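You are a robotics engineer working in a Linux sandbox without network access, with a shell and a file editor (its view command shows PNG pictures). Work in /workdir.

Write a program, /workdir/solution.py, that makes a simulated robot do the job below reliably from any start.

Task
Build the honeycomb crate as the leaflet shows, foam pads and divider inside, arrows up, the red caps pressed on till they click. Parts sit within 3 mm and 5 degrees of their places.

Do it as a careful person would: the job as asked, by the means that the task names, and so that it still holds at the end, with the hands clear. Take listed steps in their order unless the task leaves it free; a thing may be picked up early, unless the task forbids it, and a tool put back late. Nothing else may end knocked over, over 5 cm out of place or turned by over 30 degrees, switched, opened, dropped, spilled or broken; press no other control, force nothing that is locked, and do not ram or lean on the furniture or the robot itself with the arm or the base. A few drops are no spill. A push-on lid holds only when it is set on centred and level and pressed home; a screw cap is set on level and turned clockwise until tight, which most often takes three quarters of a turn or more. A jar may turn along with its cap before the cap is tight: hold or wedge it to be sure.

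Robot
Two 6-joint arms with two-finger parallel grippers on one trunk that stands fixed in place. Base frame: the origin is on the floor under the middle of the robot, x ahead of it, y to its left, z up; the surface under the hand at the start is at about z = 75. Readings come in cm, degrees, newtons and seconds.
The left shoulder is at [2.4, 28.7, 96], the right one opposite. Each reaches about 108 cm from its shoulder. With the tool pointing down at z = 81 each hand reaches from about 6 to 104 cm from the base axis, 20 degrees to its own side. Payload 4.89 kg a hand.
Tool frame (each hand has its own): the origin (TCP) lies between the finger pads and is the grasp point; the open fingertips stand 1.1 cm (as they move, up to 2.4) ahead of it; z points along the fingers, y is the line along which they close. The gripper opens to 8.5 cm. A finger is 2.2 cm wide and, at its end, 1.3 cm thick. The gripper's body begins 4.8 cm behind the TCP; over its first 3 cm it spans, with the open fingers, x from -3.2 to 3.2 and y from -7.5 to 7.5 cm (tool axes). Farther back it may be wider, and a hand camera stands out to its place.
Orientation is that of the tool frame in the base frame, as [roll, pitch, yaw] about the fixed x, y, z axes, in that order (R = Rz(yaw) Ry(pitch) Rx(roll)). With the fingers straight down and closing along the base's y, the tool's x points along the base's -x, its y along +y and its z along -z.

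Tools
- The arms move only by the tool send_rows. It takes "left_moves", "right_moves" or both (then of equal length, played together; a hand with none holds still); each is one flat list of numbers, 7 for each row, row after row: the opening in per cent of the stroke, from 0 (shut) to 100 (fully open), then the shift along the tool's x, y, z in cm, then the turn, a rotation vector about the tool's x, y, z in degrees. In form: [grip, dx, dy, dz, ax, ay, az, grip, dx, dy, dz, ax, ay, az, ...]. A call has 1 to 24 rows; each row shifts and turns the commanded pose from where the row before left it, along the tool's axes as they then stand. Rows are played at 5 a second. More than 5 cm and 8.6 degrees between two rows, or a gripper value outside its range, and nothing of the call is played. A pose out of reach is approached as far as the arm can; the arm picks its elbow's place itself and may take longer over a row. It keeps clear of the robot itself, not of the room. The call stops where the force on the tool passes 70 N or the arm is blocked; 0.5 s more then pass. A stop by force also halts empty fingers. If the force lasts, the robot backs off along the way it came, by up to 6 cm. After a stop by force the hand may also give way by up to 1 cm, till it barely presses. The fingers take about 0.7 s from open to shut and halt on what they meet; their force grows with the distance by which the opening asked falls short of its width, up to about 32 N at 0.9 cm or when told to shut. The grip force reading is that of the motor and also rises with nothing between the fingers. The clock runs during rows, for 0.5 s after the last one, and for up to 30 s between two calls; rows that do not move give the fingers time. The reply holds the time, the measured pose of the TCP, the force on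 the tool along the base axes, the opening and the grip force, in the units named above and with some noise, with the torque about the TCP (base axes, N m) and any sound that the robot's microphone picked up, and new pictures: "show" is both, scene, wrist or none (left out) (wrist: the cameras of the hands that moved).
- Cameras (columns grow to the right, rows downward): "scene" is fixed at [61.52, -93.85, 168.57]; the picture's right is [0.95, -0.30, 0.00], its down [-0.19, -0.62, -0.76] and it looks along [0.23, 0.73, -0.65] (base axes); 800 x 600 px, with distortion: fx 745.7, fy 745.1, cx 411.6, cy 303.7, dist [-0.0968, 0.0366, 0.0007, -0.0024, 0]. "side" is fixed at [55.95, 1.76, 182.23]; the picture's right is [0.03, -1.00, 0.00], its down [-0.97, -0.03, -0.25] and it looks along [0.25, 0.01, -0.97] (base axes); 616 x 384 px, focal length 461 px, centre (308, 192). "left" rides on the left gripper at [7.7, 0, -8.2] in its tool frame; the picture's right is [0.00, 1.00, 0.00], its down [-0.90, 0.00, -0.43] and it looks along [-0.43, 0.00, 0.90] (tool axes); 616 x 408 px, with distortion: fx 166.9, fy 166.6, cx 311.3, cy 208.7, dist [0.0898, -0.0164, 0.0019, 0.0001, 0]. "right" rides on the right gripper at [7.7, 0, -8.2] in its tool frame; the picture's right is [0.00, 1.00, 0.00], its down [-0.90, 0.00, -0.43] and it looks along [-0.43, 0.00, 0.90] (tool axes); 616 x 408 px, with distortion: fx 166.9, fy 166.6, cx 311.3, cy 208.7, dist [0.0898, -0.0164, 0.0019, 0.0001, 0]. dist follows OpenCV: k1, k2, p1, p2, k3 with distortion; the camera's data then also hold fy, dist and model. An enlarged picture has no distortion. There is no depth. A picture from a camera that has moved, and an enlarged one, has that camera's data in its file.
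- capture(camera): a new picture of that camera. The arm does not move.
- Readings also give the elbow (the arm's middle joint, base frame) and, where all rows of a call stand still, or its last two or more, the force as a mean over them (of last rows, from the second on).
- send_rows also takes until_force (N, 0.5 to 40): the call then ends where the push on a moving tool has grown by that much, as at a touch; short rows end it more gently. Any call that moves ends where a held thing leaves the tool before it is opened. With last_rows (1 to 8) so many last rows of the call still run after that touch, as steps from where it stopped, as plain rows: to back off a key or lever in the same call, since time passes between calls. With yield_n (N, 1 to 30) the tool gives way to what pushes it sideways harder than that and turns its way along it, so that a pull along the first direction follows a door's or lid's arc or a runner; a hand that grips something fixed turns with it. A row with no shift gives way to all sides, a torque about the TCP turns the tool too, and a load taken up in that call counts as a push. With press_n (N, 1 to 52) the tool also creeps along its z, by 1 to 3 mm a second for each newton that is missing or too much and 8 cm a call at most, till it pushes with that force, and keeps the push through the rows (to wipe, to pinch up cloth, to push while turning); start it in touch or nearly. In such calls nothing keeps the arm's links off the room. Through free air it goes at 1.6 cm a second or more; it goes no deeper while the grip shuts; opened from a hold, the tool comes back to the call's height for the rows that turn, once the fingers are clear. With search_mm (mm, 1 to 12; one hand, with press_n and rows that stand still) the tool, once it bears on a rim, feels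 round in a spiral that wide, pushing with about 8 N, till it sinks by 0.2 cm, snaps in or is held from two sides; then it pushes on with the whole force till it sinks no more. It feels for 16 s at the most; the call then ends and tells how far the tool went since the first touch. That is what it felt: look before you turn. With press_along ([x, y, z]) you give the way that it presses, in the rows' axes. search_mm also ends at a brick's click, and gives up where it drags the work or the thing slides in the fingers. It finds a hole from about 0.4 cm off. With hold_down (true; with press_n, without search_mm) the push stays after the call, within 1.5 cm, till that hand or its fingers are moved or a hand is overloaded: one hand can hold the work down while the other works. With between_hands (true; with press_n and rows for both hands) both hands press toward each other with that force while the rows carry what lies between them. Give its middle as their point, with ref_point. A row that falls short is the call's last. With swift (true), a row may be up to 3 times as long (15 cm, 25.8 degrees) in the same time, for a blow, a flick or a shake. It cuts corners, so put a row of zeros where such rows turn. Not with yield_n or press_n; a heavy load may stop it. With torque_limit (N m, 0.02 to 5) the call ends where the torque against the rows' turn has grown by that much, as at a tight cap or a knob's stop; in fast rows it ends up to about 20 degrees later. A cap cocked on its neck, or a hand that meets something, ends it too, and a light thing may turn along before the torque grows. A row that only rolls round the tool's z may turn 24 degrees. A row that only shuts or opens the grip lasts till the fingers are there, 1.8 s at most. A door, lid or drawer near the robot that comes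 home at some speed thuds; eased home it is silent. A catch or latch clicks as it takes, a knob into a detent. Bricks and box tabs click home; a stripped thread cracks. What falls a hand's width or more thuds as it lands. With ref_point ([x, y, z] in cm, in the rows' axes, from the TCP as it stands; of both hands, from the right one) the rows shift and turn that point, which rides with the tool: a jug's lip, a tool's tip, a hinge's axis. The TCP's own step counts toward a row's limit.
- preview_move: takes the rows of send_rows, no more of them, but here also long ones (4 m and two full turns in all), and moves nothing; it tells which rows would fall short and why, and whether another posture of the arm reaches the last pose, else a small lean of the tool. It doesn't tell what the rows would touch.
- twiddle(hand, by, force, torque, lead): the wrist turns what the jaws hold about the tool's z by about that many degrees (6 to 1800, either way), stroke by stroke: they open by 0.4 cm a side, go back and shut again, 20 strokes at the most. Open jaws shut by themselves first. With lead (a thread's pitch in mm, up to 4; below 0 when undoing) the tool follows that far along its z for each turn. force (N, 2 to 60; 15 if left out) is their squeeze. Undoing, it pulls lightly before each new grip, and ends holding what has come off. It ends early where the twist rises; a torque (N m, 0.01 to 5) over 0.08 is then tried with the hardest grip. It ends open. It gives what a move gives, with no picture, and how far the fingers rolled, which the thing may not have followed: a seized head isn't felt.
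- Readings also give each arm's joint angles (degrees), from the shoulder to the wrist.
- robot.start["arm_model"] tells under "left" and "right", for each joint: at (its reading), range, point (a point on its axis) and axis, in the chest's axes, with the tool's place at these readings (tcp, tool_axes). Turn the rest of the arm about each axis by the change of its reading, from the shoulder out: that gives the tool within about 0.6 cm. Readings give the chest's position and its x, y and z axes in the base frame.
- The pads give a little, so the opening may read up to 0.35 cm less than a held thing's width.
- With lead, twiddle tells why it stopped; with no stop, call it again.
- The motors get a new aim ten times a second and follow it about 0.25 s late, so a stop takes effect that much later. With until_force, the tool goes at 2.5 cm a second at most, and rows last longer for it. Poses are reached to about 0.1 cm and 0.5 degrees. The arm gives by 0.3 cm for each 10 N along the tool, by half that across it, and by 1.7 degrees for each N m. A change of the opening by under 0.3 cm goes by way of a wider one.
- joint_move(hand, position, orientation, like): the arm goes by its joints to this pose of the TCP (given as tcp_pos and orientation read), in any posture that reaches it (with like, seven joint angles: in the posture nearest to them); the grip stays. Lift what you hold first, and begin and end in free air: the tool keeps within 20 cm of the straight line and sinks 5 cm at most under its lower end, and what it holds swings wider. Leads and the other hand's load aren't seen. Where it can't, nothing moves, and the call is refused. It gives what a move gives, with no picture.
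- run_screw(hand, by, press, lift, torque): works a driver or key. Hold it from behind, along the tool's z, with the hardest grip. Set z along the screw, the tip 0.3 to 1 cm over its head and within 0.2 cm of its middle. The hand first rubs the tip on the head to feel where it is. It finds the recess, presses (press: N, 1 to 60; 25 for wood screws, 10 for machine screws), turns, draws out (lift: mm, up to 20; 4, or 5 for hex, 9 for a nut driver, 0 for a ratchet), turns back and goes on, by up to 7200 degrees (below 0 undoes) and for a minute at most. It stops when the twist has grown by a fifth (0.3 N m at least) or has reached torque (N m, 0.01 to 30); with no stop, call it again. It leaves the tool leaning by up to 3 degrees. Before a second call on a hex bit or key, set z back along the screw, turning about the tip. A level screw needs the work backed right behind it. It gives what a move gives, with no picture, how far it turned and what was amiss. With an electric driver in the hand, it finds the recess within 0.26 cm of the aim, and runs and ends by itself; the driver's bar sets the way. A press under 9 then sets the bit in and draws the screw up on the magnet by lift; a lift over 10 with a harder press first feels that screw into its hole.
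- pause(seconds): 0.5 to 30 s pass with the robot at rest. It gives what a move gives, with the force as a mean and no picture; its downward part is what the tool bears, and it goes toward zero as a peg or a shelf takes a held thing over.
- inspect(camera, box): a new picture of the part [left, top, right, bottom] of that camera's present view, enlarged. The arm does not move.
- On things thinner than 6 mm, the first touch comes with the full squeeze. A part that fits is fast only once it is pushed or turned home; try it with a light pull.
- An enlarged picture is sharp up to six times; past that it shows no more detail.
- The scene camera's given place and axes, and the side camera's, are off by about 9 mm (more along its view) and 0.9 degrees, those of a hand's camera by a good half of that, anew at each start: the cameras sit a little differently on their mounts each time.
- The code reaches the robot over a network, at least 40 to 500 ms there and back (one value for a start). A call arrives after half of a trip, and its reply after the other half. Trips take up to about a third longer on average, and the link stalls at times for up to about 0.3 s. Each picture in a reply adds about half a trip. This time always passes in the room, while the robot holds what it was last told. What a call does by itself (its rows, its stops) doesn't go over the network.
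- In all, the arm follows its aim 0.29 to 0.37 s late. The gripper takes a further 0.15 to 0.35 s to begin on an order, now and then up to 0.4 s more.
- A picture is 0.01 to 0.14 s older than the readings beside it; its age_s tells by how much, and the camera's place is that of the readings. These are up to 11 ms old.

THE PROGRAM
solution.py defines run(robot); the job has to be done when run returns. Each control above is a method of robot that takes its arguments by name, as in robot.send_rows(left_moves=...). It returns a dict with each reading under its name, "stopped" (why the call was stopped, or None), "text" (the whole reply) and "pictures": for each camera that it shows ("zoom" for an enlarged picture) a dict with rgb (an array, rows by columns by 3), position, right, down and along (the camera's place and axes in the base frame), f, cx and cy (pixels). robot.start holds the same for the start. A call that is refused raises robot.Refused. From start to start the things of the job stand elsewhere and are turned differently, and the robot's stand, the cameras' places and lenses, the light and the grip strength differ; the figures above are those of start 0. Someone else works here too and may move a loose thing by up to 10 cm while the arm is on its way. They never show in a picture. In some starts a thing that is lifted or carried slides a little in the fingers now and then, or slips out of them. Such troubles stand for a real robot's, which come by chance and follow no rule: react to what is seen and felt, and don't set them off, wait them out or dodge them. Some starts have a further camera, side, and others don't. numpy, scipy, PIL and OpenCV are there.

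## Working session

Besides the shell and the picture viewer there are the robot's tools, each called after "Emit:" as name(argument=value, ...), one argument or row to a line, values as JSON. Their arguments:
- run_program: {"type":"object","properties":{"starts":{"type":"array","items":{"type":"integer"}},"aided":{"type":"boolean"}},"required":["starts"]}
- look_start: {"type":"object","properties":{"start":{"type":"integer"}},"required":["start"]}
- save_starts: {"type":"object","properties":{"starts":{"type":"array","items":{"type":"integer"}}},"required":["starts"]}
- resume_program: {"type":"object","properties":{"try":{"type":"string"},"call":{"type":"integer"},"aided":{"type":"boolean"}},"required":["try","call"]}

Start 0 reads:
clock: 0.0
left_tcp_pos: [54.01, 15.06, 111.95]
left_orientation: [180.0, 0.0, -180.0]
left_ft_force: [0.8, 0.4, -0.4]
left_moment: [0.02, -0.01, -0.03]
left_width: 8.53
left_gripper_force: 0.0
left_joint angles: [15.2, 5.7, 0.0, 87.4, 93.1, 90.0, 15.2]
left_elbow: [9.93, 40.23, 138.38]
right_tcp_pos: [65.58, -36.4, 107.25]
right_orientation: [-179.8, 0.1, 180.0]
right_ft_force: [0.4, -0.1, -0.3]
right_moment: [0.04, -0.02, 0.02]
right_width: 8.51
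right_gripper_force: 0.1
right_joint angles: [-7.5, 13.0, 0.0, 85.8, 98.8, 90.1, -7.5]
right_elbow: [15.58, -42.74, 137.39]
chest position: [0.01, -0.01, 95.98]
chest axes: [[1.0, 0.0, 0.0], [0.0, 1.0, 0.0], [0.0, 0.0, 1.0]]
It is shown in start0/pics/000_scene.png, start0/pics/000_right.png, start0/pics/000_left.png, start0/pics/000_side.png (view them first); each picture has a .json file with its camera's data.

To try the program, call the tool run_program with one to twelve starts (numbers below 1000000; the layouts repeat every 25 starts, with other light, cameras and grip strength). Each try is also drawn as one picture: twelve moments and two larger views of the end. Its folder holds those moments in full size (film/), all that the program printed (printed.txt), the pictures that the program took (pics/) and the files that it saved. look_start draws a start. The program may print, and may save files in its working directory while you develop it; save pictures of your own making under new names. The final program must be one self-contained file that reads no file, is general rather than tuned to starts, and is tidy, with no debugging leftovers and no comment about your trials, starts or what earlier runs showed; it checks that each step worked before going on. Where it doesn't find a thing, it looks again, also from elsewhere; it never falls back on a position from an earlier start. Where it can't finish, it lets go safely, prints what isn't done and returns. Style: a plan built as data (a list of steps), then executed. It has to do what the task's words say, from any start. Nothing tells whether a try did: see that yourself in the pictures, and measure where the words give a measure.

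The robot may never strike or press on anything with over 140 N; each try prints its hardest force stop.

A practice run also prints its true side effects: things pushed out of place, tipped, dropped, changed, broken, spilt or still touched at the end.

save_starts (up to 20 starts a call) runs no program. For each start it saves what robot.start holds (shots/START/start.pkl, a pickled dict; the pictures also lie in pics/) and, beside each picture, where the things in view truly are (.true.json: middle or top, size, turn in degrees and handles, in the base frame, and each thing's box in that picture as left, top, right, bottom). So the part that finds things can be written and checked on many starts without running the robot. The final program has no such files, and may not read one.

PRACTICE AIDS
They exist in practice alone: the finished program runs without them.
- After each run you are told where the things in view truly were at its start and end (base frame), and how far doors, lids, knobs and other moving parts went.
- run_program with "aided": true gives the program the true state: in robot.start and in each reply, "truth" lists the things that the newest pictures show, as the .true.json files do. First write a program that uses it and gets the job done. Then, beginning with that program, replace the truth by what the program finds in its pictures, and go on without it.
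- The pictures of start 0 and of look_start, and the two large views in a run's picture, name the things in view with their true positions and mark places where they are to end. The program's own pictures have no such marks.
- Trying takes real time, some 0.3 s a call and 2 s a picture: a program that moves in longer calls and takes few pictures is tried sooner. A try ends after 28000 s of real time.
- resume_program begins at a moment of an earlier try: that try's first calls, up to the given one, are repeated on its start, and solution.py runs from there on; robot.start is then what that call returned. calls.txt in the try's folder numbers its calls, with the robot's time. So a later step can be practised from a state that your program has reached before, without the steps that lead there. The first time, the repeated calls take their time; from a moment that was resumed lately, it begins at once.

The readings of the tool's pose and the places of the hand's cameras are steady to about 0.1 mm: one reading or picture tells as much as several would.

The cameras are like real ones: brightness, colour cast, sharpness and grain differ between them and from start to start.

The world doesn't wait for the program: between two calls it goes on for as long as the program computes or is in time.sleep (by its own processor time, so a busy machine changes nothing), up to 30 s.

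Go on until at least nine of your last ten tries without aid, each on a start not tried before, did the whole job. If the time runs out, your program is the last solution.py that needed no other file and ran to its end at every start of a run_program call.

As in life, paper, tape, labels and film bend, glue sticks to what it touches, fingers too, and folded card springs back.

```bash
cd /workdir; ls -laR . | head -60; cat start0/pics/*.json | head -150; nproc; free -g; python3 -c "import cv2, scipy, numpy; print(cv2.__version__, scipy.__version__, numpy.__version__)"
```

```text
.:
total 16
drwxr-xr-x  4 agent agent 4096 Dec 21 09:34 .
drwxr-xr-x 22 root  root  4096 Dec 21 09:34 ..
drwxr-xr-x  2 agent agent 4096 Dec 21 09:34 pics
drwxr-xr-x  3 agent agent 4096 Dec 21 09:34 start0

./pics:
total 8
drwxr-xr-x 2 agent agent 4096 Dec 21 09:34 .
drwxr-xr-x 4 agent agent 4096 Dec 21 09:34 ..

./start0:
total 12
drwxr-xr-x 3 agent agent 4096 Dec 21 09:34 .
drwxr-xr-x 4 agent agent 4096 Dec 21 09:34 ..
drwxr-xr-x 2 agent agent 4096 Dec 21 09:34 pics

./start0/pics:
total 1660
drwxr-xr-x 2 agent agent   4096 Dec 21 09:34 .
drwxr-xr-x 3 agent agent   4096 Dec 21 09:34 ..
-rw-r--r-- 1 agent agent    265 Jan  1  1970 000_left.json
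-rw-r--r-- 1 agent agent 329134 Jan  1  1970 000_left.png
-rw-r--r-- 1 agent agent    273 Jan  1  1970 000_right.json
-rw-r--r-- 1 agent agent 355103 Jan  1  1970 000_right.png
-rw-r--r-- 1 agent agent    276 Jan  1  1970 000_scene.json
-rw-r--r-- 1 agent agent 646410 Jan  1  1970 000_scene.png
-rw-r--r-- 1 agent agent    195 Jan  1  1970 000_side.json
-rw-r--r-- 1 agent agent 337126 Jan  1  1970 000_side.png
{"position": [46.42, 15.05, 120.03], "right": [0.0002, 1.0, -0.0004], "down": [0.9029, 0.0, 0.43], "along": [0.43, -0.0005, -0.9029], "f": 166.9, "cx": 311.3, "cy": 208.7, "fy": 166.6, "dist": [0.0898, -0.0164, 0.0019, 0.0001, 0], "model": "radial", "age_s": 0.048}{"position": [57.93, -36.42, 115.41], "right": [-0.0005, 1.0, -0.003], "down": [0.9025, 0.0017, 0.4307], "along": [0.4307, -0.0024, -0.9025], "f": 166.9, "cx": 311.3, "cy": 208.7, "fy": 166.6, "dist": [0.0898, -0.0164, 0.0019, 0.0001, 0], "model": "radial", "age_s": 0.043}{"position": [61.52, -93.85, 168.57], "right": [0.9544, -0.2987, 0.0], "down": [-0.1929, -0.6162, -0.7636], "along": [0.2281, 0.7287, -0.6457], "f": 745.7, "cx": 411.6, "cy": 303.7, "fy": 745.1, "dist": [-0.0968, 0.0366, 0.0007, -0.0024, 0], "model": "radial", "age_s": 0.035}{"position": [55.95, 1.76, 182.23], "right": [0.0348, -0.9994, 0.0], "down": [-0.9688, -0.0337, -0.2457], "along": [0.2455, 0.0085, -0.9693], "f": 460.7, "cx": 308.0, "cy": 192.0, "age_s": 0.026}2
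               total        used        free      shared  buff/cache   available
Mem:               3           0           3           0           0           3
Swap:              0           0           0
4.12.0 1.16.1 2.3.5
```

View /workdir/start0/pics/000_scene.png

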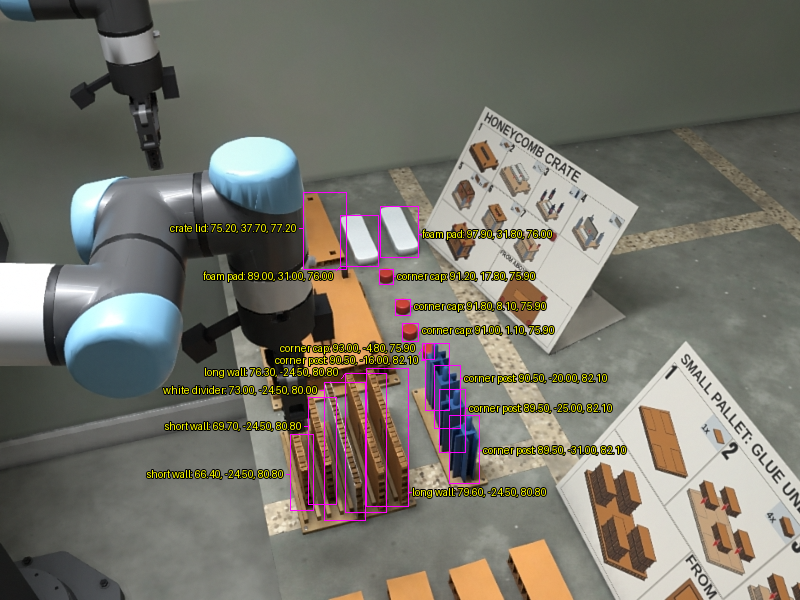

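View /workdir/start0/pics/000_side.png

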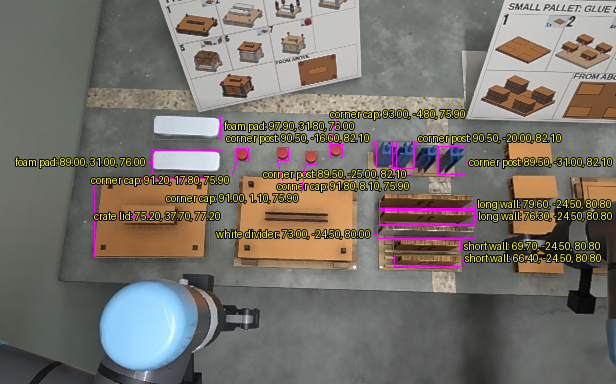

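View /workdir/start0/pics/000_left.png

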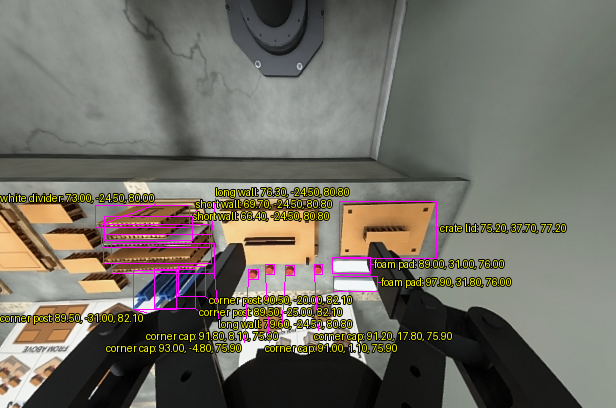

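View /workdir/start0/pics/000_right.png

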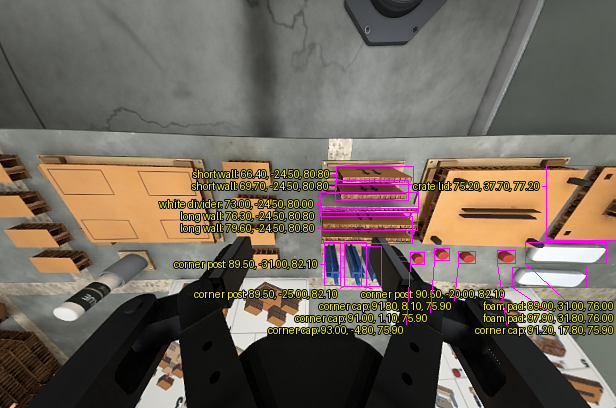

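Emit:
save_starts(
  starts=[0,1,2,3,4,5,6,7,8,9,10,11],
)

```text
shots/0: start.pkl, pics/000_scene.true.json, pics/000_right.true.json, pics/000_left.true.json, pics/000_side.true.json
shots/1: start.pkl, pics/000_scene.true.json, pics/000_right.true.json, pics/000_left.true.json, pics/000_side.true.json
shots/2: start.pkl, pics/000_scene.true.json, pics/000_right.true.json, pics/000_left.true.json, pics/000_side.true.json
shots/3: start.pkl, pics/000_scene.true.json, pics/000_right.true.json, pics/000_left.true.json, pics/000_side.true.json
shots/4: start.pkl, pics/000_scene.true.json, pics/000_right.true.json, pics/000_left.true.json, pics/000_side.true.json
shots/5: start.pkl, pics/000_scene.true.json, pics/000_right.true.json, pics/000_left.true.json, pics/000_side.true.json
shots/6: start.pkl, pics/000_scene.true.json, pics/000_right.true.json, pics/000_left.true.json, pics/000_side.true.json
shots/7: start.pkl, pics/000_scene.true.json, pics/000_right.true.json, pics/000_left.true.json, pics/000_side.true.json
shots/8: start.pkl, pics/000_scene.true.json, pics/000_right.true.json, pics/000_left.true.json, pics/000_side.true.json
shots/9: start.pkl, pics/000_scene.true.json, pics/000_right.true.json, pics/000_left.true.json, pics/000_side.true.json
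shots/10: start.pkl, pics/000_scene.true.json, pics/000_right.true.json, pics/000_left.true.json, pics/000_side.true.json
shots/11: start.pkl, pics/000_scene.true.json, pics/000_right.true.json, pics/000_left.true.json, pics/000_side.true.json
```

Emit:
look_start(
  start=1,
)

```text
clock: 0.0
left_tcp_pos: [55.1, 22.58, 103.78]
left_orientation: [180.0, 0.0, -180.0]
left_ft_force: [0.2, -0.3, 0.3]
left_moment: [0.01, -0.01, 0.01]
left_width: 8.51
left_gripper_force: 0.1
left_joint angles: [6.9, 4.4, 0.0, 101.0, 105.4, 90.0, 6.9]
left_elbow: [9.39, 40.84, 138.22]
right_tcp_pos: [61.56, -25.79, 102.79]
right_orientation: [180.0, 0.0, 180.0]
right_ft_force: [-0.7, 0.3, 0.2]
right_moment: [0.03, 0.0, 0.01]
right_width: 8.51
right_gripper_force: 0.0
right_joint angles: [2.9, 11.6, 0.0, 94.1, 105.7, 90.0, 2.9]
right_elbow: [14.53, -40.73, 137.6]
chest position: [-0.01, -0.0, 96.0]
chest axes: [[1.0, 0.0, 0.0], [0.0, 1.0, 0.0], [0.0, 0.0, 1.0]]
pictures: runs/002_start1/pics/000_scene.png, runs/002_start1/pics/000_right.png, runs/002_start1/pics/000_left.png, runs/002_start1/pics/000_side.png
```

```bash
cd /workdir; ls shots/0 shots/0/pics; cat shots/0/pics/000_side.true.json; echo; python3 -c "
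import pickle
d=pickle.load(open('shots/0/start.pkl','rb'))
for k,v in d.items():
    if k!='pictures': print(k, ':', v)
for k,v in d['pictures'].items(): print(k, {a:(b.shape if a=='rgb' else b) for a,b in v.items()})
"
```

```text
shots/0:
pics
start.pkl

shots/0/pics:
000_left.json
000_left.png
000_left.true.json
000_right.json
000_right.png
000_right.true.json
000_scene.json
000_scene.png
000_scene.true.json
000_side.json
000_side.png
000_side.true.json
{"time_s": 0.0, "things": [{"name": "corner post", "centre": [90.5, -16.0, 82.1], "size": [3.1, 3.1, 12.7], "yaw": -90.0, "tilt": 0, "foot_top_z": [75.8, 88.5], "box": [376, 141, 396, 167]}, {"name": "corner post", "centre": [90.5, -20.0, 82.1], "size": [3.1, 3.1, 12.7], "yaw": 0.0, "tilt": 0, "foot_top_z": [75.8, 88.5], "box": [392, 141, 414, 168]}, {"name": "corner post", "centre": [89.5, -25.0, 82.1], "size": [3.1, 3.1, 12.7], "yaw": 90.0, "tilt": 0, "foot_top_z": [75.8, 88.5], "box": [413, 145, 437, 173]}, {"name": "corner post", "centre": [89.5, -31.0, 82.1], "size": [3.1, 3.1, 12.7], "yaw": 180.0, "tilt": 0, "foot_top_z": [75.8, 88.5], "box": [438, 146, 465, 174]}, {"name": "short wall", "centre": [66.4, -24.5, 80.8], "size": [12.3, 1.0, 10.0], "yaw": -90.0, "tilt": 0, "foot_top_z": [75.8, 85.7], "box": [394, 255, 461, 266]}, {"name": "short wall", "centre": [69.7, -24.5, 80.8], "size": [12.3, 1.0, 10.0], "yaw": -90.0, "tilt": 0, "foot_top_z": [75.8, 85.7], "box": [393, 239, 460, 251]}, {"name": "white divider", "centre": [73.0, -24.5, 80.0], "size": [19.6, 1.0, 8.5], "yaw": -90.0, "tilt": 0, "foot_top_z": [75.8, 84.3], "box": [377, 225, 475, 238]}, {"name": "long wall", "centre": [76.3, -24.5, 80.8], "size": [18.9, 1.0, 10.0], "yaw": -90.0, "tilt": 0, "foot_top_z": [75.8, 85.7], "box": [379, 208, 474, 224]}, {"name":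 "long wall", "centre": [79.6, -24.5, 80.8], "size": [18.9, 1.0, 10.0], "yaw": -90.0, "tilt": 0, "foot_top_z": [75.8, 85.7], "box": [379, 193, 473, 210]}, {"name": "foam pad", "centre": [89.0, 31.0, 76.0], "size": [16.0, 4.8, 2.0], "yaw": -90.0, "tilt": 0, "foot_top_z": [75.0, 77.0], "box": [152, 150, 221, 173]}, {"name": "foam pad", "centre": [97.9, 31.8, 76.0], "size": [16.0, 4.8, 2.0], "yaw": -91.0, "tilt": 0, "foot_top_z": [75.0, 77.0], "box": [153, 115, 220, 139]}, {"name": "crate lid", "centre": [75.2, 37.7, 77.2], "size": [25.0, 18.4, 4.5], "yaw": -89.0, "tilt": 0, "foot_top_z": [75.0, 79.5], "box": [94, 178, 209, 257]}, {"name": "corner cap", "centre": [91.2, 17.8, 75.9], "size": [2.8, 2.8, 1.8], "yaw": -25.0, "tilt": 0, "foot_top_z": [75.0, 76.8], "box": [236, 148, 248, 161]}, {"name": "corner cap", "centre": [91.8, 8.1, 75.9], "size": [2.8, 2.8, 1.8], "yaw": -12.0, "tilt": 0, "foot_top_z": [75.0, 76.8], "box": [277, 147, 288, 160]}, {"name": "corner cap", "centre": [91.0, 1.1, 75.9], "size": [2.8, 2.8, 1.8], "yaw": 27.0, "tilt": 0, "foot_top_z": [75.0, 76.8], "box": [305, 151, 317, 164]}, {"name": "corner cap", "centre": [93.0, -4.8, 75.9], "size": [2.8, 2.8, 1.8], "yaw": 6.0, "tilt": 0, "foot_top_z": [75.0, 76.8], "box": [330, 144, 342, 157]}]}
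stopped : None
text : clock: 0.0
left_tcp_pos: [54.01, 15.06, 111.95]
left_orientation: [180.0, 0.0, -180.0]
left_ft_force: [0.8, 0.4, -0.4]
left_moment: [0.02, -0.01, -0.03]
left_width: 8.53
left_gripper_force: 0.0
left_joint angles: [15.2, 5.7, 0.0, 87.4, 93.1, 90.0, 15.2]
left_elbow: [9.93, 40.23, 138.38]
right_tcp_pos: [65.58, -36.4, 107.25]
right_orientation: [-179.8, 0.1, 180.0]
right_ft_force: [0.4, -0.1, -0.3]
right_moment: [0.04, -0.02, 0.02]
right_width: 8.51
right_gripper_force: 0.1
right_joint angles: [-7.5, 13.0, 0.0, 85.8, 98.8, 90.1, -7.5]
right_elbow: [15.58, -42.74, 137.39]
chest position: [0.01, -0.01, 95.98]
chest axes: [[1.0, 0.0, 0.0], [0.0, 1.0, 0.0], [0.0, 0.0, 1.0]]
clock : 0.0
left_tcp_pos : [54.01, 15.06, 111.95]
left_orientation : [180.0, 0.0, -180.0]
left_ft_force : [0.8, 0.4, -0.4]
left_moment : [0.02, -0.01, -0.03]
left_width : 8.53
left_gripper_force : 0.0
left_joint angles : [15.2, 5.7, 0.0, 87.4, 93.1, 90.0, 15.2]
left_elbow : [9.93, 40.23, 138.38]
right_tcp_pos : [65.58, -36.4, 107.25]
right_orientation : [-179.8, 0.1, 180.0]
right_ft_force : [0.4, -0.1, -0.3]
right_moment : [0.04, -0.02, 0.02]
right_width : 8.51
right_gripper_force : 0.1
right_joint angles : [-7.5, 13.0, 0.0, 85.8, 98.8, 90.1, -7.5]
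right_elbow : [15.58, -42.74, 137.39]
chest position : [0.01, -0.01, 95.98]
chest axes : [[1.0, 0.0, 0.0], [0.0, 1.0, 0.0], [0.0, 0.0, 1.0]]
arm_model : {'left': {'at': [15.21, 5.72, 0.0, 87.39, 93.13, 89.99, 15.22], 'range': [[-170.0, 170.0], [-95.0, 112.0], [0.0, 0.0], [2.0, 164.0], [-66.0, 273.0], [-170.0, 170.0], [-175.0, 175.0]], 'point': [[6.0, 42.0, 0.0], [2.38, 28.68, 0.0], [2.38, 28.68, 0.0], [9.9, 40.21, 42.29], [47.67, 29.94, 40.16], [44.34, 17.69, 40.16], [53.99, 15.06, 30.17]], 'axis': [[0.0, 0.0, -1.0], [0.2624, 0.965, 0.0], [0.0, 0.0, 0.0], [0.2624, 0.965, 0.0], [-0.2624, -0.965, 0.0], [0.965, -0.2624, 0.0004], [-0.0003, 0.0003, 1.0]], 'slides': [False, False, False, False, False, False, False], 'tcp': [54.0, 15.05, 15.96], 'tool_axes': [[-1.0, -0.0002, -0.0003], [-0.0002, 1.0, -0.0003], [0.0003, -0.0003, -1.0]]}, 'right': {'at': [-7.52, 13.01, 0.0, 85.75, 98.83, 90.14, -7.55], 'range': [[-170.0, 170.0], [-95.0, 112.0], [0.0, 0.0], [2.0, 164.0], [-66.0, 273.0], [-170.0, 170.0], [-175.0, 175.0]], 'point': [[6.0, -42.0, 0.0], [7.81, -28.32, 0.0], [7.81, -28.32, 0.0], [15.58, -42.56, 41.41], [53.99, -47.63, 35.44], [55.65, -35.04, 35.44], [65.57, -36.37, 25.45]], 'axis': [[0.0, 0.0, 1.0], [0.1309, 0.9914, 0.0], [0.0, 0.0, 0.0], [0.1309, 0.9914, 0.0], [-0.1309, -0.9914, 0.0], [-0.9914, 0.1309, -0.0013], [0.0009, -0.0027, -1.0]], 'slides': [False, False, False, False, False, False, False], 'tcp': [65.58, -36.41, 11.25], 'tool_axes': [[-1.0, -0.0005, -0.0009], [-0.0005, 1.0, -0.0027], [0.0009, -0.0027, -1.0]]}}
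scene {'position': array([ 61.52, -93.85, 168.57]), 'right': array([ 0.9544, -0.2987,  0.    ]), 'down': array([-0.1929, -0.6162, -0.7636]), 'along': array([ 0.2281,  0.7287, -0.6457]), 'f': 745.7, 'cx': 411.6, 'cy': 303.7, 'fy': 745.1, 'dist': array([-0.0968,  0.0366,  0.0007, -0.0024,  0.    ]), 'model': 'radial', 'age_s': 0.035, 'rgb': (600, 800, 3)}
right {'position': array([ 57.93, -36.42, 115.41]), 'right': array([-5.e-04,  1.e+00, -3.e-03]), 'down': array([0.9025, 0.0017, 0.4307]), 'along': array([ 0.4307, -0.0024, -0.9025]), 'f': 166.9, 'cx': 311.3, 'cy': 208.7, 'fy': 166.6, 'dist': array([ 0.0898, -0.0164,  0.0019,  0.0001,  0.    ]), 'model': 'radial', 'age_s': 0.043, 'rgb': (408, 616, 3)}
left {'position': array([ 46.42,  15.05, 120.03]), 'right': array([ 2.e-04,  1.e+00, -4.e-04]), 'down': array([0.9029, 0.    , 0.43  ]), 'along': array([ 4.300e-01, -5.000e-04, -9.029e-01]), 'f': 166.9, 'cx': 311.3, 'cy': 208.7, 'fy': 166.6, 'dist': array([ 0.0898, -0.0164,  0.0019,  0.0001,  0.    ]), 'model': 'radial', 'age_s': 0.048, 'rgb': (408, 616, 3)}
side {'position': array([ 55.95,   1.76, 182.23]), 'right': array([ 0.0348, -0.9994,  0.    ]), 'down': array([-0.9688, -0.0337, -0.2457]), 'along': array([ 0.2455,  0.0085, -0.9693]), 'f': 460.7, 'cx': 308.0, 'cy': 192.0, 'age_s': 0.026, 'rgb': (384, 616, 3)}
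```

View /workdir/runs/002_start1/pics/000_scene.png

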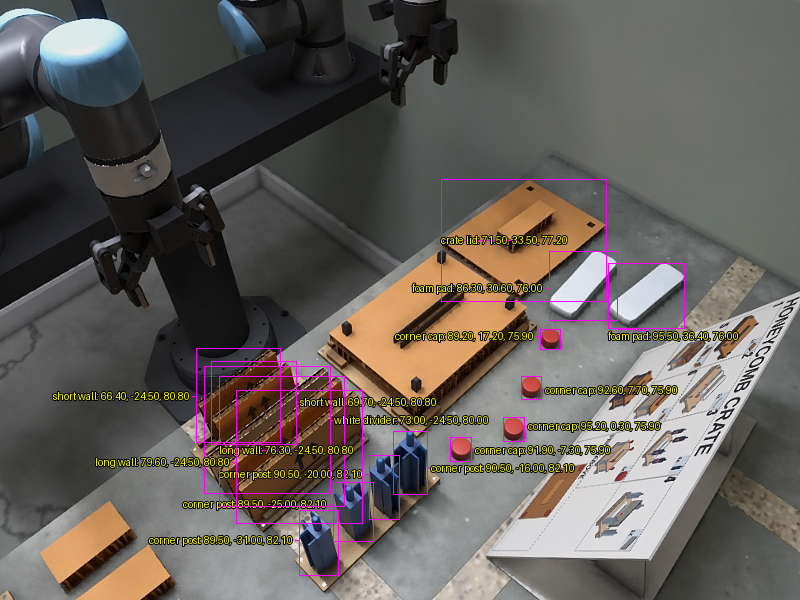

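Emit:
save_starts(
  starts=[12,13,14,15,16,17,18,19,20,21,22,23,24],
)

```text
shots/12: start.pkl, pics/000_scene.true.json, pics/000_right.true.json, pics/000_left.true.json, pics/000_side.true.json
shots/13: start.pkl, pics/000_scene.true.json, pics/000_right.true.json, pics/000_left.true.json, pics/000_side.true.json
shots/14: start.pkl, pics/000_scene.true.json, pics/000_right.true.json, pics/000_left.true.json, pics/000_side.true.json
shots/15: start.pkl, pics/000_scene.true.json, pics/000_right.true.json, pics/000_left.true.json, pics/000_side.true.json
shots/16: start.pkl, pics/000_scene.true.json, pics/000_right.true.json, pics/000_left.true.json, pics/000_side.true.json
shots/17: start.pkl, pics/000_scene.true.json, pics/000_right.true.json, pics/000_left.true.json, pics/000_side.true.json
shots/18: start.pkl, pics/000_scene.true.json, pics/000_right.true.json, pics/000_left.true.json, pics/000_side.true.json
shots/19: start.pkl, pics/000_scene.true.json, pics/000_right.true.json, pics/000_left.true.json, pics/000_side.true.json
shots/20: start.pkl, pics/000_scene.true.json, pics/000_right.true.json, pics/000_left.true.json, pics/000_side.true.json
shots/21: start.pkl, pics/000_scene.true.json, pics/000_right.true.json, pics/000_left.true.json, pics/000_side.true.json
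shots/22: start.pkl, pics/000_scene.true.json, pics/000_right.true.json, pics/000_left.true.json, pics/000_side.true.json
shots/23: start.pkl, pics/000_scene.true.json, pics/000_right.true.json, pics/000_left.true.json, pics/000_side.true.json
shots/24: start.pkl, pics/000_scene.true.json, pics/000_right.true.json, pics/000_left.true.json, pics/000_side.true.json
```

```bash
cd /workdir; cat > summ.py <<'E'
import json,glob,pickle,sys
for s in range(25):
    th={}
    for f in glob.glob(f'shots/{s}/pics/*.true.json'):
        for t in json.load(open(f))['things']:
            th[(t['name'],tuple(t['centre']))]=t
    d=pickle.load(open(f'shots/{s}/start.pkl','rb'))
    print('START',s,list(d['pictures']),d['left_tcp_pos'],d['right_tcp_pos'],d['pictures']['scene']['position'], d['chest position'])
    by={}
    for (n,c),t in sorted(th.items()):
        by.setdefault(n,[]).append(f"{c[0]},{c[1]},{c[2]}@{t['yaw']:.0f}"+(f" T{t['tilt']}" if t['tilt'] else ''))
    for n in by: print('  ',n,[t['size'] for (m,c),t in th.items() if m==n][0],' | '.join(by[n]))
E
python3 summ.py
```

```text
START 0 ['scene', 'right', 'left', 'side'] [54.01, 15.06, 111.95] [65.58, -36.4, 107.25] [ 61.52 -93.85 168.57] [0.01, -0.01, 95.98]
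   corner cap [2.8, 2.8, 1.8] 91.0,1.1,75.9@27 | 91.2,17.8,75.9@-25 | 91.8,8.1,75.9@-12 | 93.0,-4.8,75.9@6
   corner post [3.1, 3.1, 12.7] 89.5,-31.0,82.1@180 | 89.5,-25.0,82.1@90 | 90.5,-20.0,82.1@0 | 90.5,-16.0,82.1@-90
   crate lid [25.0, 18.4, 4.5] 75.2,37.7,77.2@-89
   foam pad [16.0, 4.8, 2.0] 89.0,31.0,76.0@-90 | 97.9,31.8,76.0@-91
   long wall [18.9, 1.0, 10.0] 76.3,-24.5,80.8@-90 | 79.6,-24.5,80.8@-90
   short wall [12.3, 1.0, 10.0] 66.4,-24.5,80.8@-90 | 69.7,-24.5,80.8@-90
   white divider [19.6, 1.0, 8.5] 73.0,-24.5,80.0@-90
START 1 ['scene', 'right', 'left', 'side'] [55.1, 22.58, 103.78] [61.56, -25.79, 102.79] [118.14 -44.54 158.91] [-0.01, -0.0, 96.0]
   corner cap [2.8, 2.8, 1.8] 89.2,17.2,75.9@23 | 91.9,-7.3,75.9@-17 | 92.6,7.7,75.9@-3 | 95.2,0.3,75.9@7
   corner post [3.1, 3.1, 12.7] 89.5,-31.0,82.1@180 | 89.5,-25.0,82.1@90 | 90.5,-20.0,82.1@0 | 90.5,-16.0,82.1@-90
   crate lid [25.0, 18.4, 4.5] 71.5,33.5,77.2@-92
   foam pad [16.0, 4.8, 2.0] 86.3,30.6,76.0@-86 | 95.5,36.4,76.0@-96
   long wall [18.9, 1.0, 10.0] 76.3,-24.5,80.8@-90 | 79.6,-24.5,80.8@-90
   short wall [12.3, 1.0, 10.0] 66.4,-24.5,80.8@-90 | 69.7,-24.5,80.8@-90
   white divider [19.6, 1.0, 8.5] 73.0,-24.5,80.0@-90
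START 2 ['scene', 'right', 'left', 'side'] [52.93, 18.45, 105.02] [63.8, -35.1, 106.61] [ 79.   -51.92 162.75] [-0.0, 0.0, 96.02]
   corner cap [2.8, 2.8, 1.8] 89.5,3.1,75.9@-7 | 91.1,-8.4,75.9@17 | 96.1,2.3,75.9@-12 | 96.3,13.4,75.9@-24
   corner post [3.1, 3.1, 12.7] 89.5,-31.0,82.1@180 | 89.5,-25.0,82.1@90 | 90.5,-20.0,82.1@0 | 90.5,-16.0,82.1@-90
   crate lid [25.0, 18.4, 4.5] 74.6,37.6,77.2@-87
   foam pad [16.0, 4.8, 2.0] 88.8,35.3,76.0@-92 | 97.1,30.4,76.0@-87
   long wall [18.9, 1.0, 10.0] 76.3,-24.5,80.8@-90 | 79.6,-24.5,80.8@-90
   short wall [12.3, 1.0, 10.0] 66.4,-24.5,80.8@-90 | 69.7,-24.5,80.8@-90
   white divider [19.6, 1.0, 8.5] 73.0,-24.5,80.0@-90
START 3 ['scene', 'right', 'left', 'side'] [59.02, 20.44, 103.45] [70.63, -25.78, 101.72] [ 79.59 -53.73 161.2 ] [-0.02, -0.0, 95.99]
   corner cap [2.8, 2.8, 1.8] 90.1,8.5,75.9@-20 | 90.4,15.6,75.9@-29 | 92.3,-1.1,75.9@2 | 95.2,7.3,75.9@7
   corner post [3.1, 3.1, 12.7] 89.5,-31.0,82.1@180 | 89.5,-25.0,82.1@90 | 90.5,-20.0,82.1@0 | 90.5,-16.0,82.1@-90
   crate lid [25.0, 18.4, 4.5] 72.3,37.4,77.2@-90
   foam pad [16.0, 4.8, 2.0] 87.2,35.3,76.0@-78 | 97.1,36.6,76.0@-93
   long wall [18.9, 1.0, 10.0] 76.3,-24.5,80.8@-90 | 79.6,-24.5,80.8@-90
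   short wall [12.3, 1.0, 10.0] 66.4,-24.5,80.8@-90 | 69.7,-24.5,80.8@-90
   white divider [19.6, 1.0, 8.5] 73.0,-24.5,80.0@-90
START 4 ['scene', 'right', 'left', 'side'] [52.43, 19.84, 108.32] [52.26, -20.17, 111.03] [ 41.02 -60.57 139.72] [-0.01, -0.02, 95.99]
   corner cap [2.8, 2.8, 1.8] 89.6,-8.5,75.9@-4 | 90.2,8.5,75.9@-9 | 91.1,14.7,75.9@-3 | 96.1,3.9,75.9@6
   corner post [3.1, 3.1, 12.7] 89.5,-31.0,82.1@180 | 89.5,-25.0,82.1@90 | 90.5,-20.0,82.1@0 | 90.5,-16.0,82.1@-90
   crate lid [25.0, 18.4, 4.5] 75.1,38.0,77.2@-93
   foam pad [16.0, 4.8, 2.0] 89.7,31.7,76.0@-89 | 97.5,35.0,76.0@-85
   long wall [18.9, 1.0, 10.0] 76.3,-24.5,80.8@-90 | 79.6,-24.5,80.8@-90
   short wall [12.3, 1.0, 10.0] 66.4,-24.5,80.8@-90 | 69.7,-24.5,80.8@-90
   white divider [19.6, 1.0, 8.5] 73.0,-24.5,80.0@-90
START 5 ['scene', 'right', 'left', 'side'] [63.39, 23.48, 110.51] [60.8, -33.15, 112.5] [ 62.15 -55.86 158.81] [0.0, -0.01, 96.0]
   corner cap [2.8, 2.8, 1.8] 89.7,1.3,75.9@1 | 92.2,18.6,75.9@16 | 92.7,-4.1,75.9@29 | 93.2,10.5,75.9@16
   corner post [3.1, 3.1, 12.7] 89.5,-31.0,82.1@180 | 89.5,-25.0,82.1@90 | 90.5,-20.0,82.1@0 | 90.5,-16.0,82.1@-90
   crate lid [25.0, 18.4, 4.5] 73.5,36.2,77.2@-83
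   foam pad [16.0, 4.8, 2.0] 88.9,31.3,76.0@-94 | 100.7,31.1,76.0@-71
   long wall [18.9, 1.0, 10.0] 76.3,-24.5,80.8@-90 | 79.6,-24.5,80.8@-90
   short wall [12.3, 1.0, 10.0] 66.4,-24.5,80.8@-90 | 69.7,-24.5,80.8@-90
   white divider [19.6, 1.0, 8.5] 73.0,-24.5,80.0@-90
START 6 ['scene', 'right', 'left', 'side'] [56.34, 21.43, 106.88] [65.96, -36.54, 107.01] [128.55 -87.8  157.27] [0.0, 0.01, 96.0]
   corner cap [2.8, 2.8, 1.8] 90.1,17.0,75.9@-24 | 92.6,5.8,75.9@11 | 93.5,-1.3,75.9@-28 | 94.0,11.4,75.9@7
   corner post [3.1, 3.1, 12.7] 89.5,-31.0,82.1@180 | 89.5,-25.0,82.1@90 | 90.5,-20.0,82.1@0 | 90.5,-16.0,82.1@-90
   crate lid [25.0, 18.4, 4.5] 74.3,33.0,77.2@-86
   foam pad [16.0, 4.8, 2.0] 90.6,33.1,76.0@-90 | 97.0,31.0,76.0@-90
   long wall [18.9, 1.0, 10.0] 76.3,-24.5,80.8@-90 | 79.6,-24.5,80.8@-90
   short wall [12.3, 1.0, 10.0] 66.4,-24.5,80.8@-90 | 69.7,-24.5,80.8@-90
   white divider [19.6, 1.0, 8.5] 73.0,-24.5,80.0@-90
START 7 ['scene', 'right', 'left', 'side'] [53.62, 16.41, 112.31] [56.75, -30.86, 109.61] [ 55.54 -57.54 153.1 ] [0.0, 0.0, 95.99]
   corner cap [2.8, 2.8, 1.8] 89.5,17.5,75.9@-2 | 94.4,-4.5,75.9@21 | 94.8,8.5,75.9@-32 | 95.7,2.6,75.9@2
   corner post [3.1, 3.1, 12.7] 89.5,-31.0,82.1@180 | 89.5,-25.0,82.1@90 | 90.5,-20.0,82.1@0 | 90.5,-16.0,82.1@-90
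   crate lid [25.0, 18.4, 4.5] 72.6,36.0,77.2@-83
   foam pad [16.0, 4.8, 2.0] 90.1,32.3,76.0@-93 | 97.0,31.0,76.0@-90
   long wall [18.9, 1.0, 10.0] 76.3,-24.5,80.8@-90 | 79.6,-24.5,80.8@-90
   short wall [12.3, 1.0, 10.0] 66.4,-24.5,80.8@-90 | 69.7,-24.5,80.8@-90
   white divider [19.6, 1.0, 8.5] 73.0,-24.5,80.0@-90
START 8 ['scene', 'right', 'left', 'side'] [58.88, 20.9, 112.0] [67.42, -27.86, 106.58] [135.75   2.58 162.39] [0.01, 0.01, 96.01]
   corner cap [2.8, 2.8, 1.8] 89.6,-5.9,75.9@0 | 89.7,12.7,75.9@6 | 92.4,1.3,75.9@-16 | 94.6,10.5,75.9@-14
   corner post [3.1, 3.1, 12.7] 89.5,-31.0,82.1@180 | 89.5,-25.0,82.1@90 | 90.5,-20.0,82.1@0 | 90.5,-16.0,82.1@-90
   crate lid [25.0, 18.4, 4.5] 72.7,36.7,77.2@-83
   foam pad [16.0, 4.8, 2.0] 88.8,30.4,76.0@-92 | 99.1,31.7,76.0@-74
   long wall [18.9, 1.0, 10.0] 76.3,-24.5,80.8@-90 | 79.6,-24.5,80.8@-90
   short wall [12.3, 1.0, 10.0] 66.4,-24.5,80.8@-90 | 69.7,-24.5,80.8@-90
   white divider [19.6, 1.0, 8.5] 73.0,-24.5,80.0@-90
START 9 ['scene', 'right', 'left', 'side'] [67.58, 22.72, 103.21] [68.72, -40.52, 102.0] [123.74 -56.16 146.08] [-0.0, -0.01, 96.01]
   corner cap [2.8, 2.8, 1.8] 90.0,6.0,75.9@-1 | 92.8,12.0,75.9@15 | 95.5,0.8,75.9@18 | 96.6,-4.6,75.9@11
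   corner post [3.1, 3.1, 12.7] 89.5,-31.0,82.1@180 | 89.5,-25.0,82.1@90 | 90.5,-20.0,82.1@0 | 90.5,-16.0,82.1@-90
   crate lid [25.0, 18.4, 4.5] 73.0,36.2,77.2@-92
   foam pad [16.0, 4.8, 2.0] 87.8,31.2,76.0@-98 | 96.5,29.1,76.0@-96
   long wall [18.9, 1.0, 10.0] 76.3,-24.5,80.8@-90 | 79.6,-24.5,80.8@-90
   short wall [12.3, 1.0, 10.0] 66.4,-24.5,80.8@-90 | 69.7,-24.5,80.8@-90
   white divider [19.6, 1.0, 8.5] 73.0,-24.5,80.0@-90
START 10 ['scene', 'right', 'left', 'side'] [56.75, 20.71, 105.08] [59.94, -23.71, 111.17] [ 66.89 -64.03 148.91] [-0.01, 0.0, 95.98]
   corner cap [2.8, 2.8, 1.8] 91.6,0.3,75.9@-12 | 92.2,13.0,75.9@-3 | 95.6,7.7,75.9@-4 | 97.9,-1.9,75.9@-5
   corner post [3.1, 3.1, 12.7] 89.5,-31.0,82.1@180 | 89.5,-25.0,82.1@90 | 90.5,-20.0,82.1@0 | 90.5,-16.0,82.1@-90
   crate lid [25.0, 18.4, 4.5] 73.5,38.2,77.2@-88
   foam pad [16.0, 4.8, 2.0] 88.7,28.0,76.0@-87 | 97.0,36.5,76.0@-100
   long wall [18.9, 1.0, 10.0] 76.3,-24.5,80.8@-90 | 79.6,-24.5,80.8@-90
   short wall [12.3, 1.0, 10.0] 66.4,-24.5,80.8@-90 | 69.7,-24.5,80.8@-90
   white divider [19.6, 1.0, 8.5] 73.0,-24.5,80.0@-90
START 11 ['scene', 'right', 'left', 'side'] [53.17, 17.76, 104.09] [64.94, -35.95, 111.8] [ 81.94 -66.74 149.08] [0.01, -0.0, 96.01]
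   corner cap [2.8, 2.8, 1.8] 89.4,-5.9,75.9@-6 | 90.5,2.5,75.9@20 | 92.1,11.6,75.9@14 | 96.5,2.1,75.9@8
   corner post [3.1, 3.1, 12.7] 89.5,-31.0,82.1@180 | 89.5,-25.0,82.1@90 | 90.5,-20.0,82.1@0 | 90.5,-16.0,82.1@-90
   crate lid [25.0, 18.4, 4.5] 75.4,36.1,77.2@-90
   foam pad [16.0, 4.8, 2.0] 90.3,28.9,76.0@-89 | 98.8,26.1,76.0@-96
   long wall [18.9, 1.0, 10.0] 76.3,-24.5,80.8@-90 | 79.6,-24.5,80.8@-90
   short wall [12.3, 1.0, 10.0] 66.4,-24.5,80.8@-90 | 69.7,-24.5,80.8@-90
   white divider [19.6, 1.0, 8.5] 73.0,-24.5,80.0@-90
START 12 ['scene', 'right', 'left', 'side'] [51.69, 21.72, 103.55] [63.18, -29.83, 103.79] [ 71.55 -61.99 154.02] [0.0, -0.0, 96.01]
   corner cap [2.8, 2.8, 1.8] 89.8,5.7,75.9@-7 | 89.9,0.3,75.9@-5 | 90.7,-8.6,75.9@-3 | 91.4,17.0,75.9@10
   corner post [3.1, 3.1, 12.7] 89.5,-31.0,82.1@180 | 89.5,-25.0,82.1@90 | 90.5,-20.0,82.1@0 | 90.5,-16.0,82.1@-90
   crate lid [25.0, 18.4, 4.5] 73.5,37.3,77.2@-80
   foam pad [16.0, 4.8, 2.0] 89.9,28.5,76.0@-89 | 102.8,30.4,76.0@-62
   long wall [18.9, 1.0, 10.0] 76.3,-24.5,80.8@-90 | 79.6,-24.5,80.8@-90
   short wall [12.3, 1.0, 10.0] 66.4,-24.5,80.8@-90 | 69.7,-24.5,80.8@-90
   white divider [19.6, 1.0, 8.5] 73.0,-24.5,80.0@-90
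START 13 ['scene', 'right', 'left', 'side'] [62.16, 16.2, 104.74] [52.25, -20.27, 112.44] [ 48.05 -45.31 160.18] [0.03, -0.01, 96.0]
   corner cap [2.8, 2.8, 1.8] 89.9,7.2,75.9@-17 | 91.4,12.6,75.9@-21 | 93.9,-6.7,75.9@-2 | 96.8,2.5,75.9@3
   corner post [3.1, 3.1, 12.7] 89.5,-31.0,82.1@180 | 89.5,-25.0,82.1@90 | 90.5,-20.0,82.1@0 | 90.5,-16.0,82.1@-90
   crate lid [25.0, 18.4, 4.5] 74.9,36.1,77.2@-92
   foam pad [16.0, 4.8, 2.0] 89.2,31.7,76.0@-94 | 96.4,31.5,76.0@-92
   long wall [18.9, 1.0, 10.0] 76.3,-24.5,80.8@-90 | 79.6,-24.5,80.8@-90
   short wall [12.3, 1.0, 10.0] 66.4,-24.5,80.8@-90 | 69.7,-24.5,80.8@-90
   white divider [19.6, 1.0, 8.5] 73.0,-24.5,80.0@-90
START 14 ['scene', 'right', 'left', 'side'] [57.86, 25.24, 110.47] [56.17, -21.0, 104.85] [ 42.33 -28.75 166.74] [0.0, 0.01, 95.99]
   corner cap [2.8, 2.8, 1.8] 90.1,2.6,75.9@-2 | 90.5,14.8,75.9@1 | 92.7,9.8,75.9@-15 | 96.1,0.4,75.9@-23
   corner post [3.1, 3.1, 12.7] 89.5,-31.0,82.1@180 | 89.5,-25.0,82.1@90 | 90.5,-20.0,82.1@0 | 90.5,-16.0,82.1@-90
   crate lid [25.0, 18.4, 4.5] 73.6,38.1,77.2@-101
   foam pad [16.0, 4.8, 2.0] 89.2,31.0,76.0@-89 | 97.5,28.5,76.0@-88
   long wall [18.9, 1.0, 10.0] 76.3,-24.5,80.8@-90 | 79.6,-24.5,80.8@-90
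   short wall [12.3, 1.0, 10.0] 66.4,-24.5,80.8@-90 | 69.7,-24.5,80.8@-90
   white divider [19.6, 1.0, 8.5] 73.0,-24.5,80.0@-90
START 15 ['scene', 'right', 'left', 'side'] [60.63, 25.89, 112.14] [56.24, -22.66, 102.52] [ 37.3  -54.18 195.77] [0.0, -0.02, 95.99]
   corner cap [2.8, 2.8, 1.8] 90.0,-0.6,75.9@0 | 90.8,11.2,75.9@4 | 94.3,16.3,75.9@-9 | 96.8,-0.3,75.9@33
   corner post [3.1, 3.1, 12.7] 89.5,-31.0,82.1@180 | 89.5,-25.0,82.1@90 | 90.5,-20.0,82.1@0 | 90.5,-16.0,82.1@-90
   crate lid [25.0, 18.4, 4.5] 73.7,36.8,77.2@-82
   foam pad [16.0, 4.8, 2.0] 89.3,28.2,76.0@-87 | 96.6,29.1,76.0@-91
   long wall [18.9, 1.0, 10.0] 76.3,-24.5,80.8@-90 | 79.6,-24.5,80.8@-90
   short wall [12.3, 1.0, 10.0] 66.4,-24.5,80.8@-90 | 69.7,-24.5,80.8@-90
   white divider [19.6, 1.0, 8.5] 73.0,-24.5,80.0@-90
START 16 ['scene', 'right', 'left', 'side'] [54.19, 14.42, 107.7] [55.22, -31.69, 112.01] [ 57.73 -52.76 160.81] [0.0, -0.01, 96.01]
   corner cap [2.8, 2.8, 1.8] 90.1,12.0,75.9@20 | 91.3,-6.3,75.9@-15 | 91.6,-0.5,75.9@-2 | 95.9,5.9,75.9@-19
   corner post [3.1, 3.1, 12.7] 89.5,-31.0,82.1@180 | 89.5,-25.0,82.1@90 | 90.5,-20.0,82.1@0 | 90.5,-16.0,82.1@-90
   crate lid [25.0, 18.4, 4.5] 72.1,34.1,77.2@-90
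   foam pad [16.0, 4.8, 2.0] 88.8,32.0,76.0@-83 | 97.0,31.0,76.0@-90
   long wall [18.9, 1.0, 10.0] 76.3,-24.5,80.8@-90 | 79.6,-24.5,80.8@-90
   short wall [12.3, 1.0, 10.0] 66.4,-24.5,80.8@-90 | 69.7,-24.5,80.8@-90
   white divider [19.6, 1.0, 8.5] 73.0,-24.5,80.0@-90
START 17 ['scene', 'right', 'left', 'side'] [53.35, 17.11, 112.01] [53.45, -28.82, 109.0] [ 52.6  -46.35 162.17] [-0.01, -0.01, 96.0]
   corner cap [2.8, 2.8, 1.8] 90.1,-4.8,75.9@-26 | 92.0,14.1,75.9@-1 | 93.4,1.6,75.9@24 | 93.8,7.5,75.9@-25
   corner post [3.1, 3.1, 12.7] 89.5,-31.0,82.1@180 | 89.5,-25.0,82.1@90 | 90.5,-20.0,82.1@0 | 90.5,-16.0,82.1@-90
   crate lid [25.0, 18.4, 4.5] 73.6,34.3,77.2@-85
   foam pad [16.0, 4.8, 2.0] 89.2,28.9,76.0@-97 | 97.8,31.8,76.0@-100
   long wall [18.9, 1.0, 10.0] 76.3,-24.5,80.8@-90 | 79.6,-24.5,80.8@-90
   short wall [12.3, 1.0, 10.0] 66.4,-24.5,80.8@-90 | 69.7,-24.5,80.8@-90
   white divider [19.6, 1.0, 8.5] 73.0,-24.5,80.0@-90
START 18 ['scene', 'right', 'left', 'side'] [52.84, 18.73, 109.45] [52.6, -19.35, 106.22] [ 48.62 -42.26 161.33] [-0.0, 0.01, 96.01]
   corner cap [2.8, 2.8, 1.8] 89.8,16.3,75.9@3 | 89.9,-5.7,75.9@-16 | 90.1,10.1,75.9@25 | 92.3,0.5,75.9@0
   corner post [3.1, 3.1, 12.7] 89.5,-31.0,82.1@180 | 89.5,-25.0,82.1@90 | 90.5,-20.0,82.1@0 | 90.5,-16.0,82.1@-90
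   crate lid [25.0, 18.4, 4.5] 72.8,34.4,77.2@-91
   foam pad [16.0, 4.8, 2.0] 87.9,28.0,76.0@-77 | 97.7,28.9,76.0@-86
   long wall [18.9, 1.0, 10.0] 76.3,-24.5,80.8@-90 | 79.6,-24.5,80.8@-90
   short wall [12.3, 1.0, 10.0] 66.4,-24.5,80.8@-90 | 69.7,-24.5,80.8@-90
   white divider [19.6, 1.0, 8.5] 73.0,-24.5,80.0@-90
START 19 ['scene', 'right', 'left', 'side'] [50.79, 23.72, 112.1] [64.21, -35.9, 111.59] [107.83 -40.37 165.52] [0.01, 0.0, 96.01]
   corner cap [2.8, 2.8, 1.8] 92.8,16.8,75.9@-39 | 93.3,5.6,75.9@-3 | 95.5,11.1,75.9@-13 | 98.7,5.0,75.9@-6
   corner post [3.1, 3.1, 12.7] 89.5,-31.0,82.1@180 | 89.5,-25.0,82.1@90 | 90.5,-20.0,82.1@0 | 90.5,-16.0,82.1@-90
   crate lid [25.0, 18.4, 4.5] 74.3,35.2,77.2@-92
   foam pad [16.0, 4.8, 2.0] 89.5,31.0,76.0@-82 | 97.7,31.9,76.0@-89
   long wall [18.9, 1.0, 10.0] 76.3,-24.5,80.8@-90 | 79.6,-24.5,80.8@-90
   short wall [12.3, 1.0, 10.0] 66.4,-24.5,80.8@-90 | 69.7,-24.5,80.8@-90
   white divider [19.6, 1.0, 8.5] 73.0,-24.5,80.0@-90
START 20 ['scene', 'right', 'left', 'side'] [55.32, 25.47, 106.32] [65.71, -30.2, 103.48] [ 87.2  -45.94 164.58] [-0.01, -0.0, 96.02]
   corner cap [2.8, 2.8, 1.8] 90.8,13.3,75.9@9 | 91.3,6.2,75.9@-26 | 92.6,-7.9,75.9@38 | 95.3,0.5,75.9@11
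   corner post [3.1, 3.1, 12.7] 89.5,-31.0,82.1@180 | 89.5,-25.0,82.1@90 | 90.5,-20.0,82.1@0 | 90.5,-16.0,82.1@-90
   crate lid [25.0, 18.4, 4.5] 74.8,34.5,77.2@-85
   foam pad [16.0, 4.8, 2.0] 90.7,32.6,76.0@-90 | 97.8,33.4,76.0@-93
   long wall [18.9, 1.0, 10.0] 76.3,-24.5,80.8@-90 | 79.6,-24.5,80.8@-90
   short wall [12.3, 1.0, 10.0] 66.4,-24.5,80.8@-90 | 69.7,-24.5,80.8@-90
   white divider [19.6, 1.0, 8.5] 73.0,-24.5,80.0@-90
START 21 ['scene', 'right', 'left', 'side'] [64.18, 19.66, 104.54] [66.37, -31.19, 102.23] [102.47 -63.12 143.68] [0.0, 0.01, 95.99]
   corner cap [2.8, 2.8, 1.8] 91.3,-7.9,75.9@25 | 92.4,8.9,75.9@23 | 92.7,2.6,75.9@-21 | 92.7,19.4,75.9@-9
   corner post [3.1, 3.1, 12.7] 89.5,-31.0,82.1@180 | 89.5,-25.0,82.1@90 | 90.5,-20.0,82.1@0 | 90.5,-16.0,82.1@-90
   crate lid [25.0, 18.4, 4.5] 75.1,38.1,77.2@-87
   foam pad [16.0, 4.8, 2.0] 89.7,35.8,76.0@-94 | 98.2,33.2,76.0@-89
   long wall [18.9, 1.0, 10.0] 76.3,-24.5,80.8@-90 | 79.6,-24.5,80.8@-90
   short wall [12.3, 1.0, 10.0] 66.4,-24.5,80.8@-90 | 69.7,-24.5,80.8@-90
   white divider [19.6, 1.0, 8.5] 73.0,-24.5,80.0@-90
START 22 ['scene', 'right', 'left', 'side'] [69.68, 31.74, 104.87] [57.4, -31.24, 108.89] [ 57.94 -61.3  148.46] [0.02, -0.0, 95.99]
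   corner cap [2.8, 2.8, 1.8] 91.0,13.8,75.9@10 | 93.6,7.8,75.9@1 | 94.2,-4.1,75.9@-9 | 95.7,1.7,75.9@-20
   corner post [3.1, 3.1, 12.7] 89.5,-31.0,82.1@180 | 89.5,-25.0,82.1@90 | 90.5,-20.0,82.1@0 | 90.5,-16.0,82.1@-90
   crate lid [25.0, 18.4, 4.5] 73.8,36.0,77.2@-90
   foam pad [16.0, 4.8, 2.0] 89.5,33.9,76.0@-87 | 97.0,31.0,76.0@-90
   long wall [18.9, 1.0, 10.0] 76.3,-24.5,80.8@-90 | 79.6,-24.5,80.8@-90
   short wall [12.3, 1.0, 10.0] 66.4,-24.5,80.8@-90 | 69.7,-24.5,80.8@-90
   white divider [19.6, 1.0, 8.5] 73.0,-24.5,80.0@-90
START 23 ['scene', 'right', 'left', 'side'] [52.24, 20.31, 111.99] [54.24, -24.22, 111.97] [ 72.5  -69.09 139.11] [-0.0, -0.0, 95.99]
   corner cap [2.8, 2.8, 1.8] 89.8,16.2,75.9@-13 | 91.3,9.3,75.9@8 | 91.6,3.3,75.9@-19 | 97.0,-4.0,75.9@-33
   corner post [3.1, 3.1, 12.7] 89.5,-31.0,82.1@180 | 89.5,-25.0,82.1@90 | 90.5,-20.0,82.1@0 | 90.5,-16.0,82.1@-90
   crate lid [25.0, 18.4, 4.5] 73.2,34.3,77.2@-90
   foam pad [16.0, 4.8, 2.0] 86.8,30.4,76.0@-87 | 95.9,32.0,76.0@-79
   long wall [18.9, 1.0, 10.0] 76.3,-24.5,80.8@-90 | 79.6,-24.5,80.8@-90
   short wall [12.3, 1.0, 10.0] 66.4,-24.5,80.8@-90 | 69.7,-24.5,80.8@-90
   white divider [19.6, 1.0, 8.5] 73.0,-24.5,80.0@-90
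START 24 ['scene', 'right', 'left', 'side'] [59.54, 18.62, 104.51] [60.77, -23.8, 111.59] [ 86.18 -64.24 147.94] [0.01, -0.01, 96.01]
   corner cap [2.8, 2.8, 1.8] 91.0,17.6,75.9@-4 | 91.2,-0.1,75.9@22 | 91.4,12.1,75.9@-23 | 96.4,0.5,75.9@0
   corner post [3.1, 3.1, 12.7] 89.5,-31.0,82.1@180 | 89.5,-25.0,82.1@90 | 90.5,-20.0,82.1@0 | 90.5,-16.0,82.1@-90
   crate lid [25.0, 18.4, 4.5] 75.5,36.1,77.2@-92
   foam pad [16.0, 4.8, 2.0] 89.0,31.0,76.0@-90 | 97.0,36.3,76.0@-80
   long wall [18.9, 1.0, 10.0] 76.3,-24.5,80.8@-90 | 79.6,-24.5,80.8@-90
   short wall [12.3, 1.0, 10.0] 66.4,-24.5,80.8@-90 | 69.7,-24.5,80.8@-90
   white divider [19.6, 1.0, 8.5] 73.0,-24.5,80.0@-90
```

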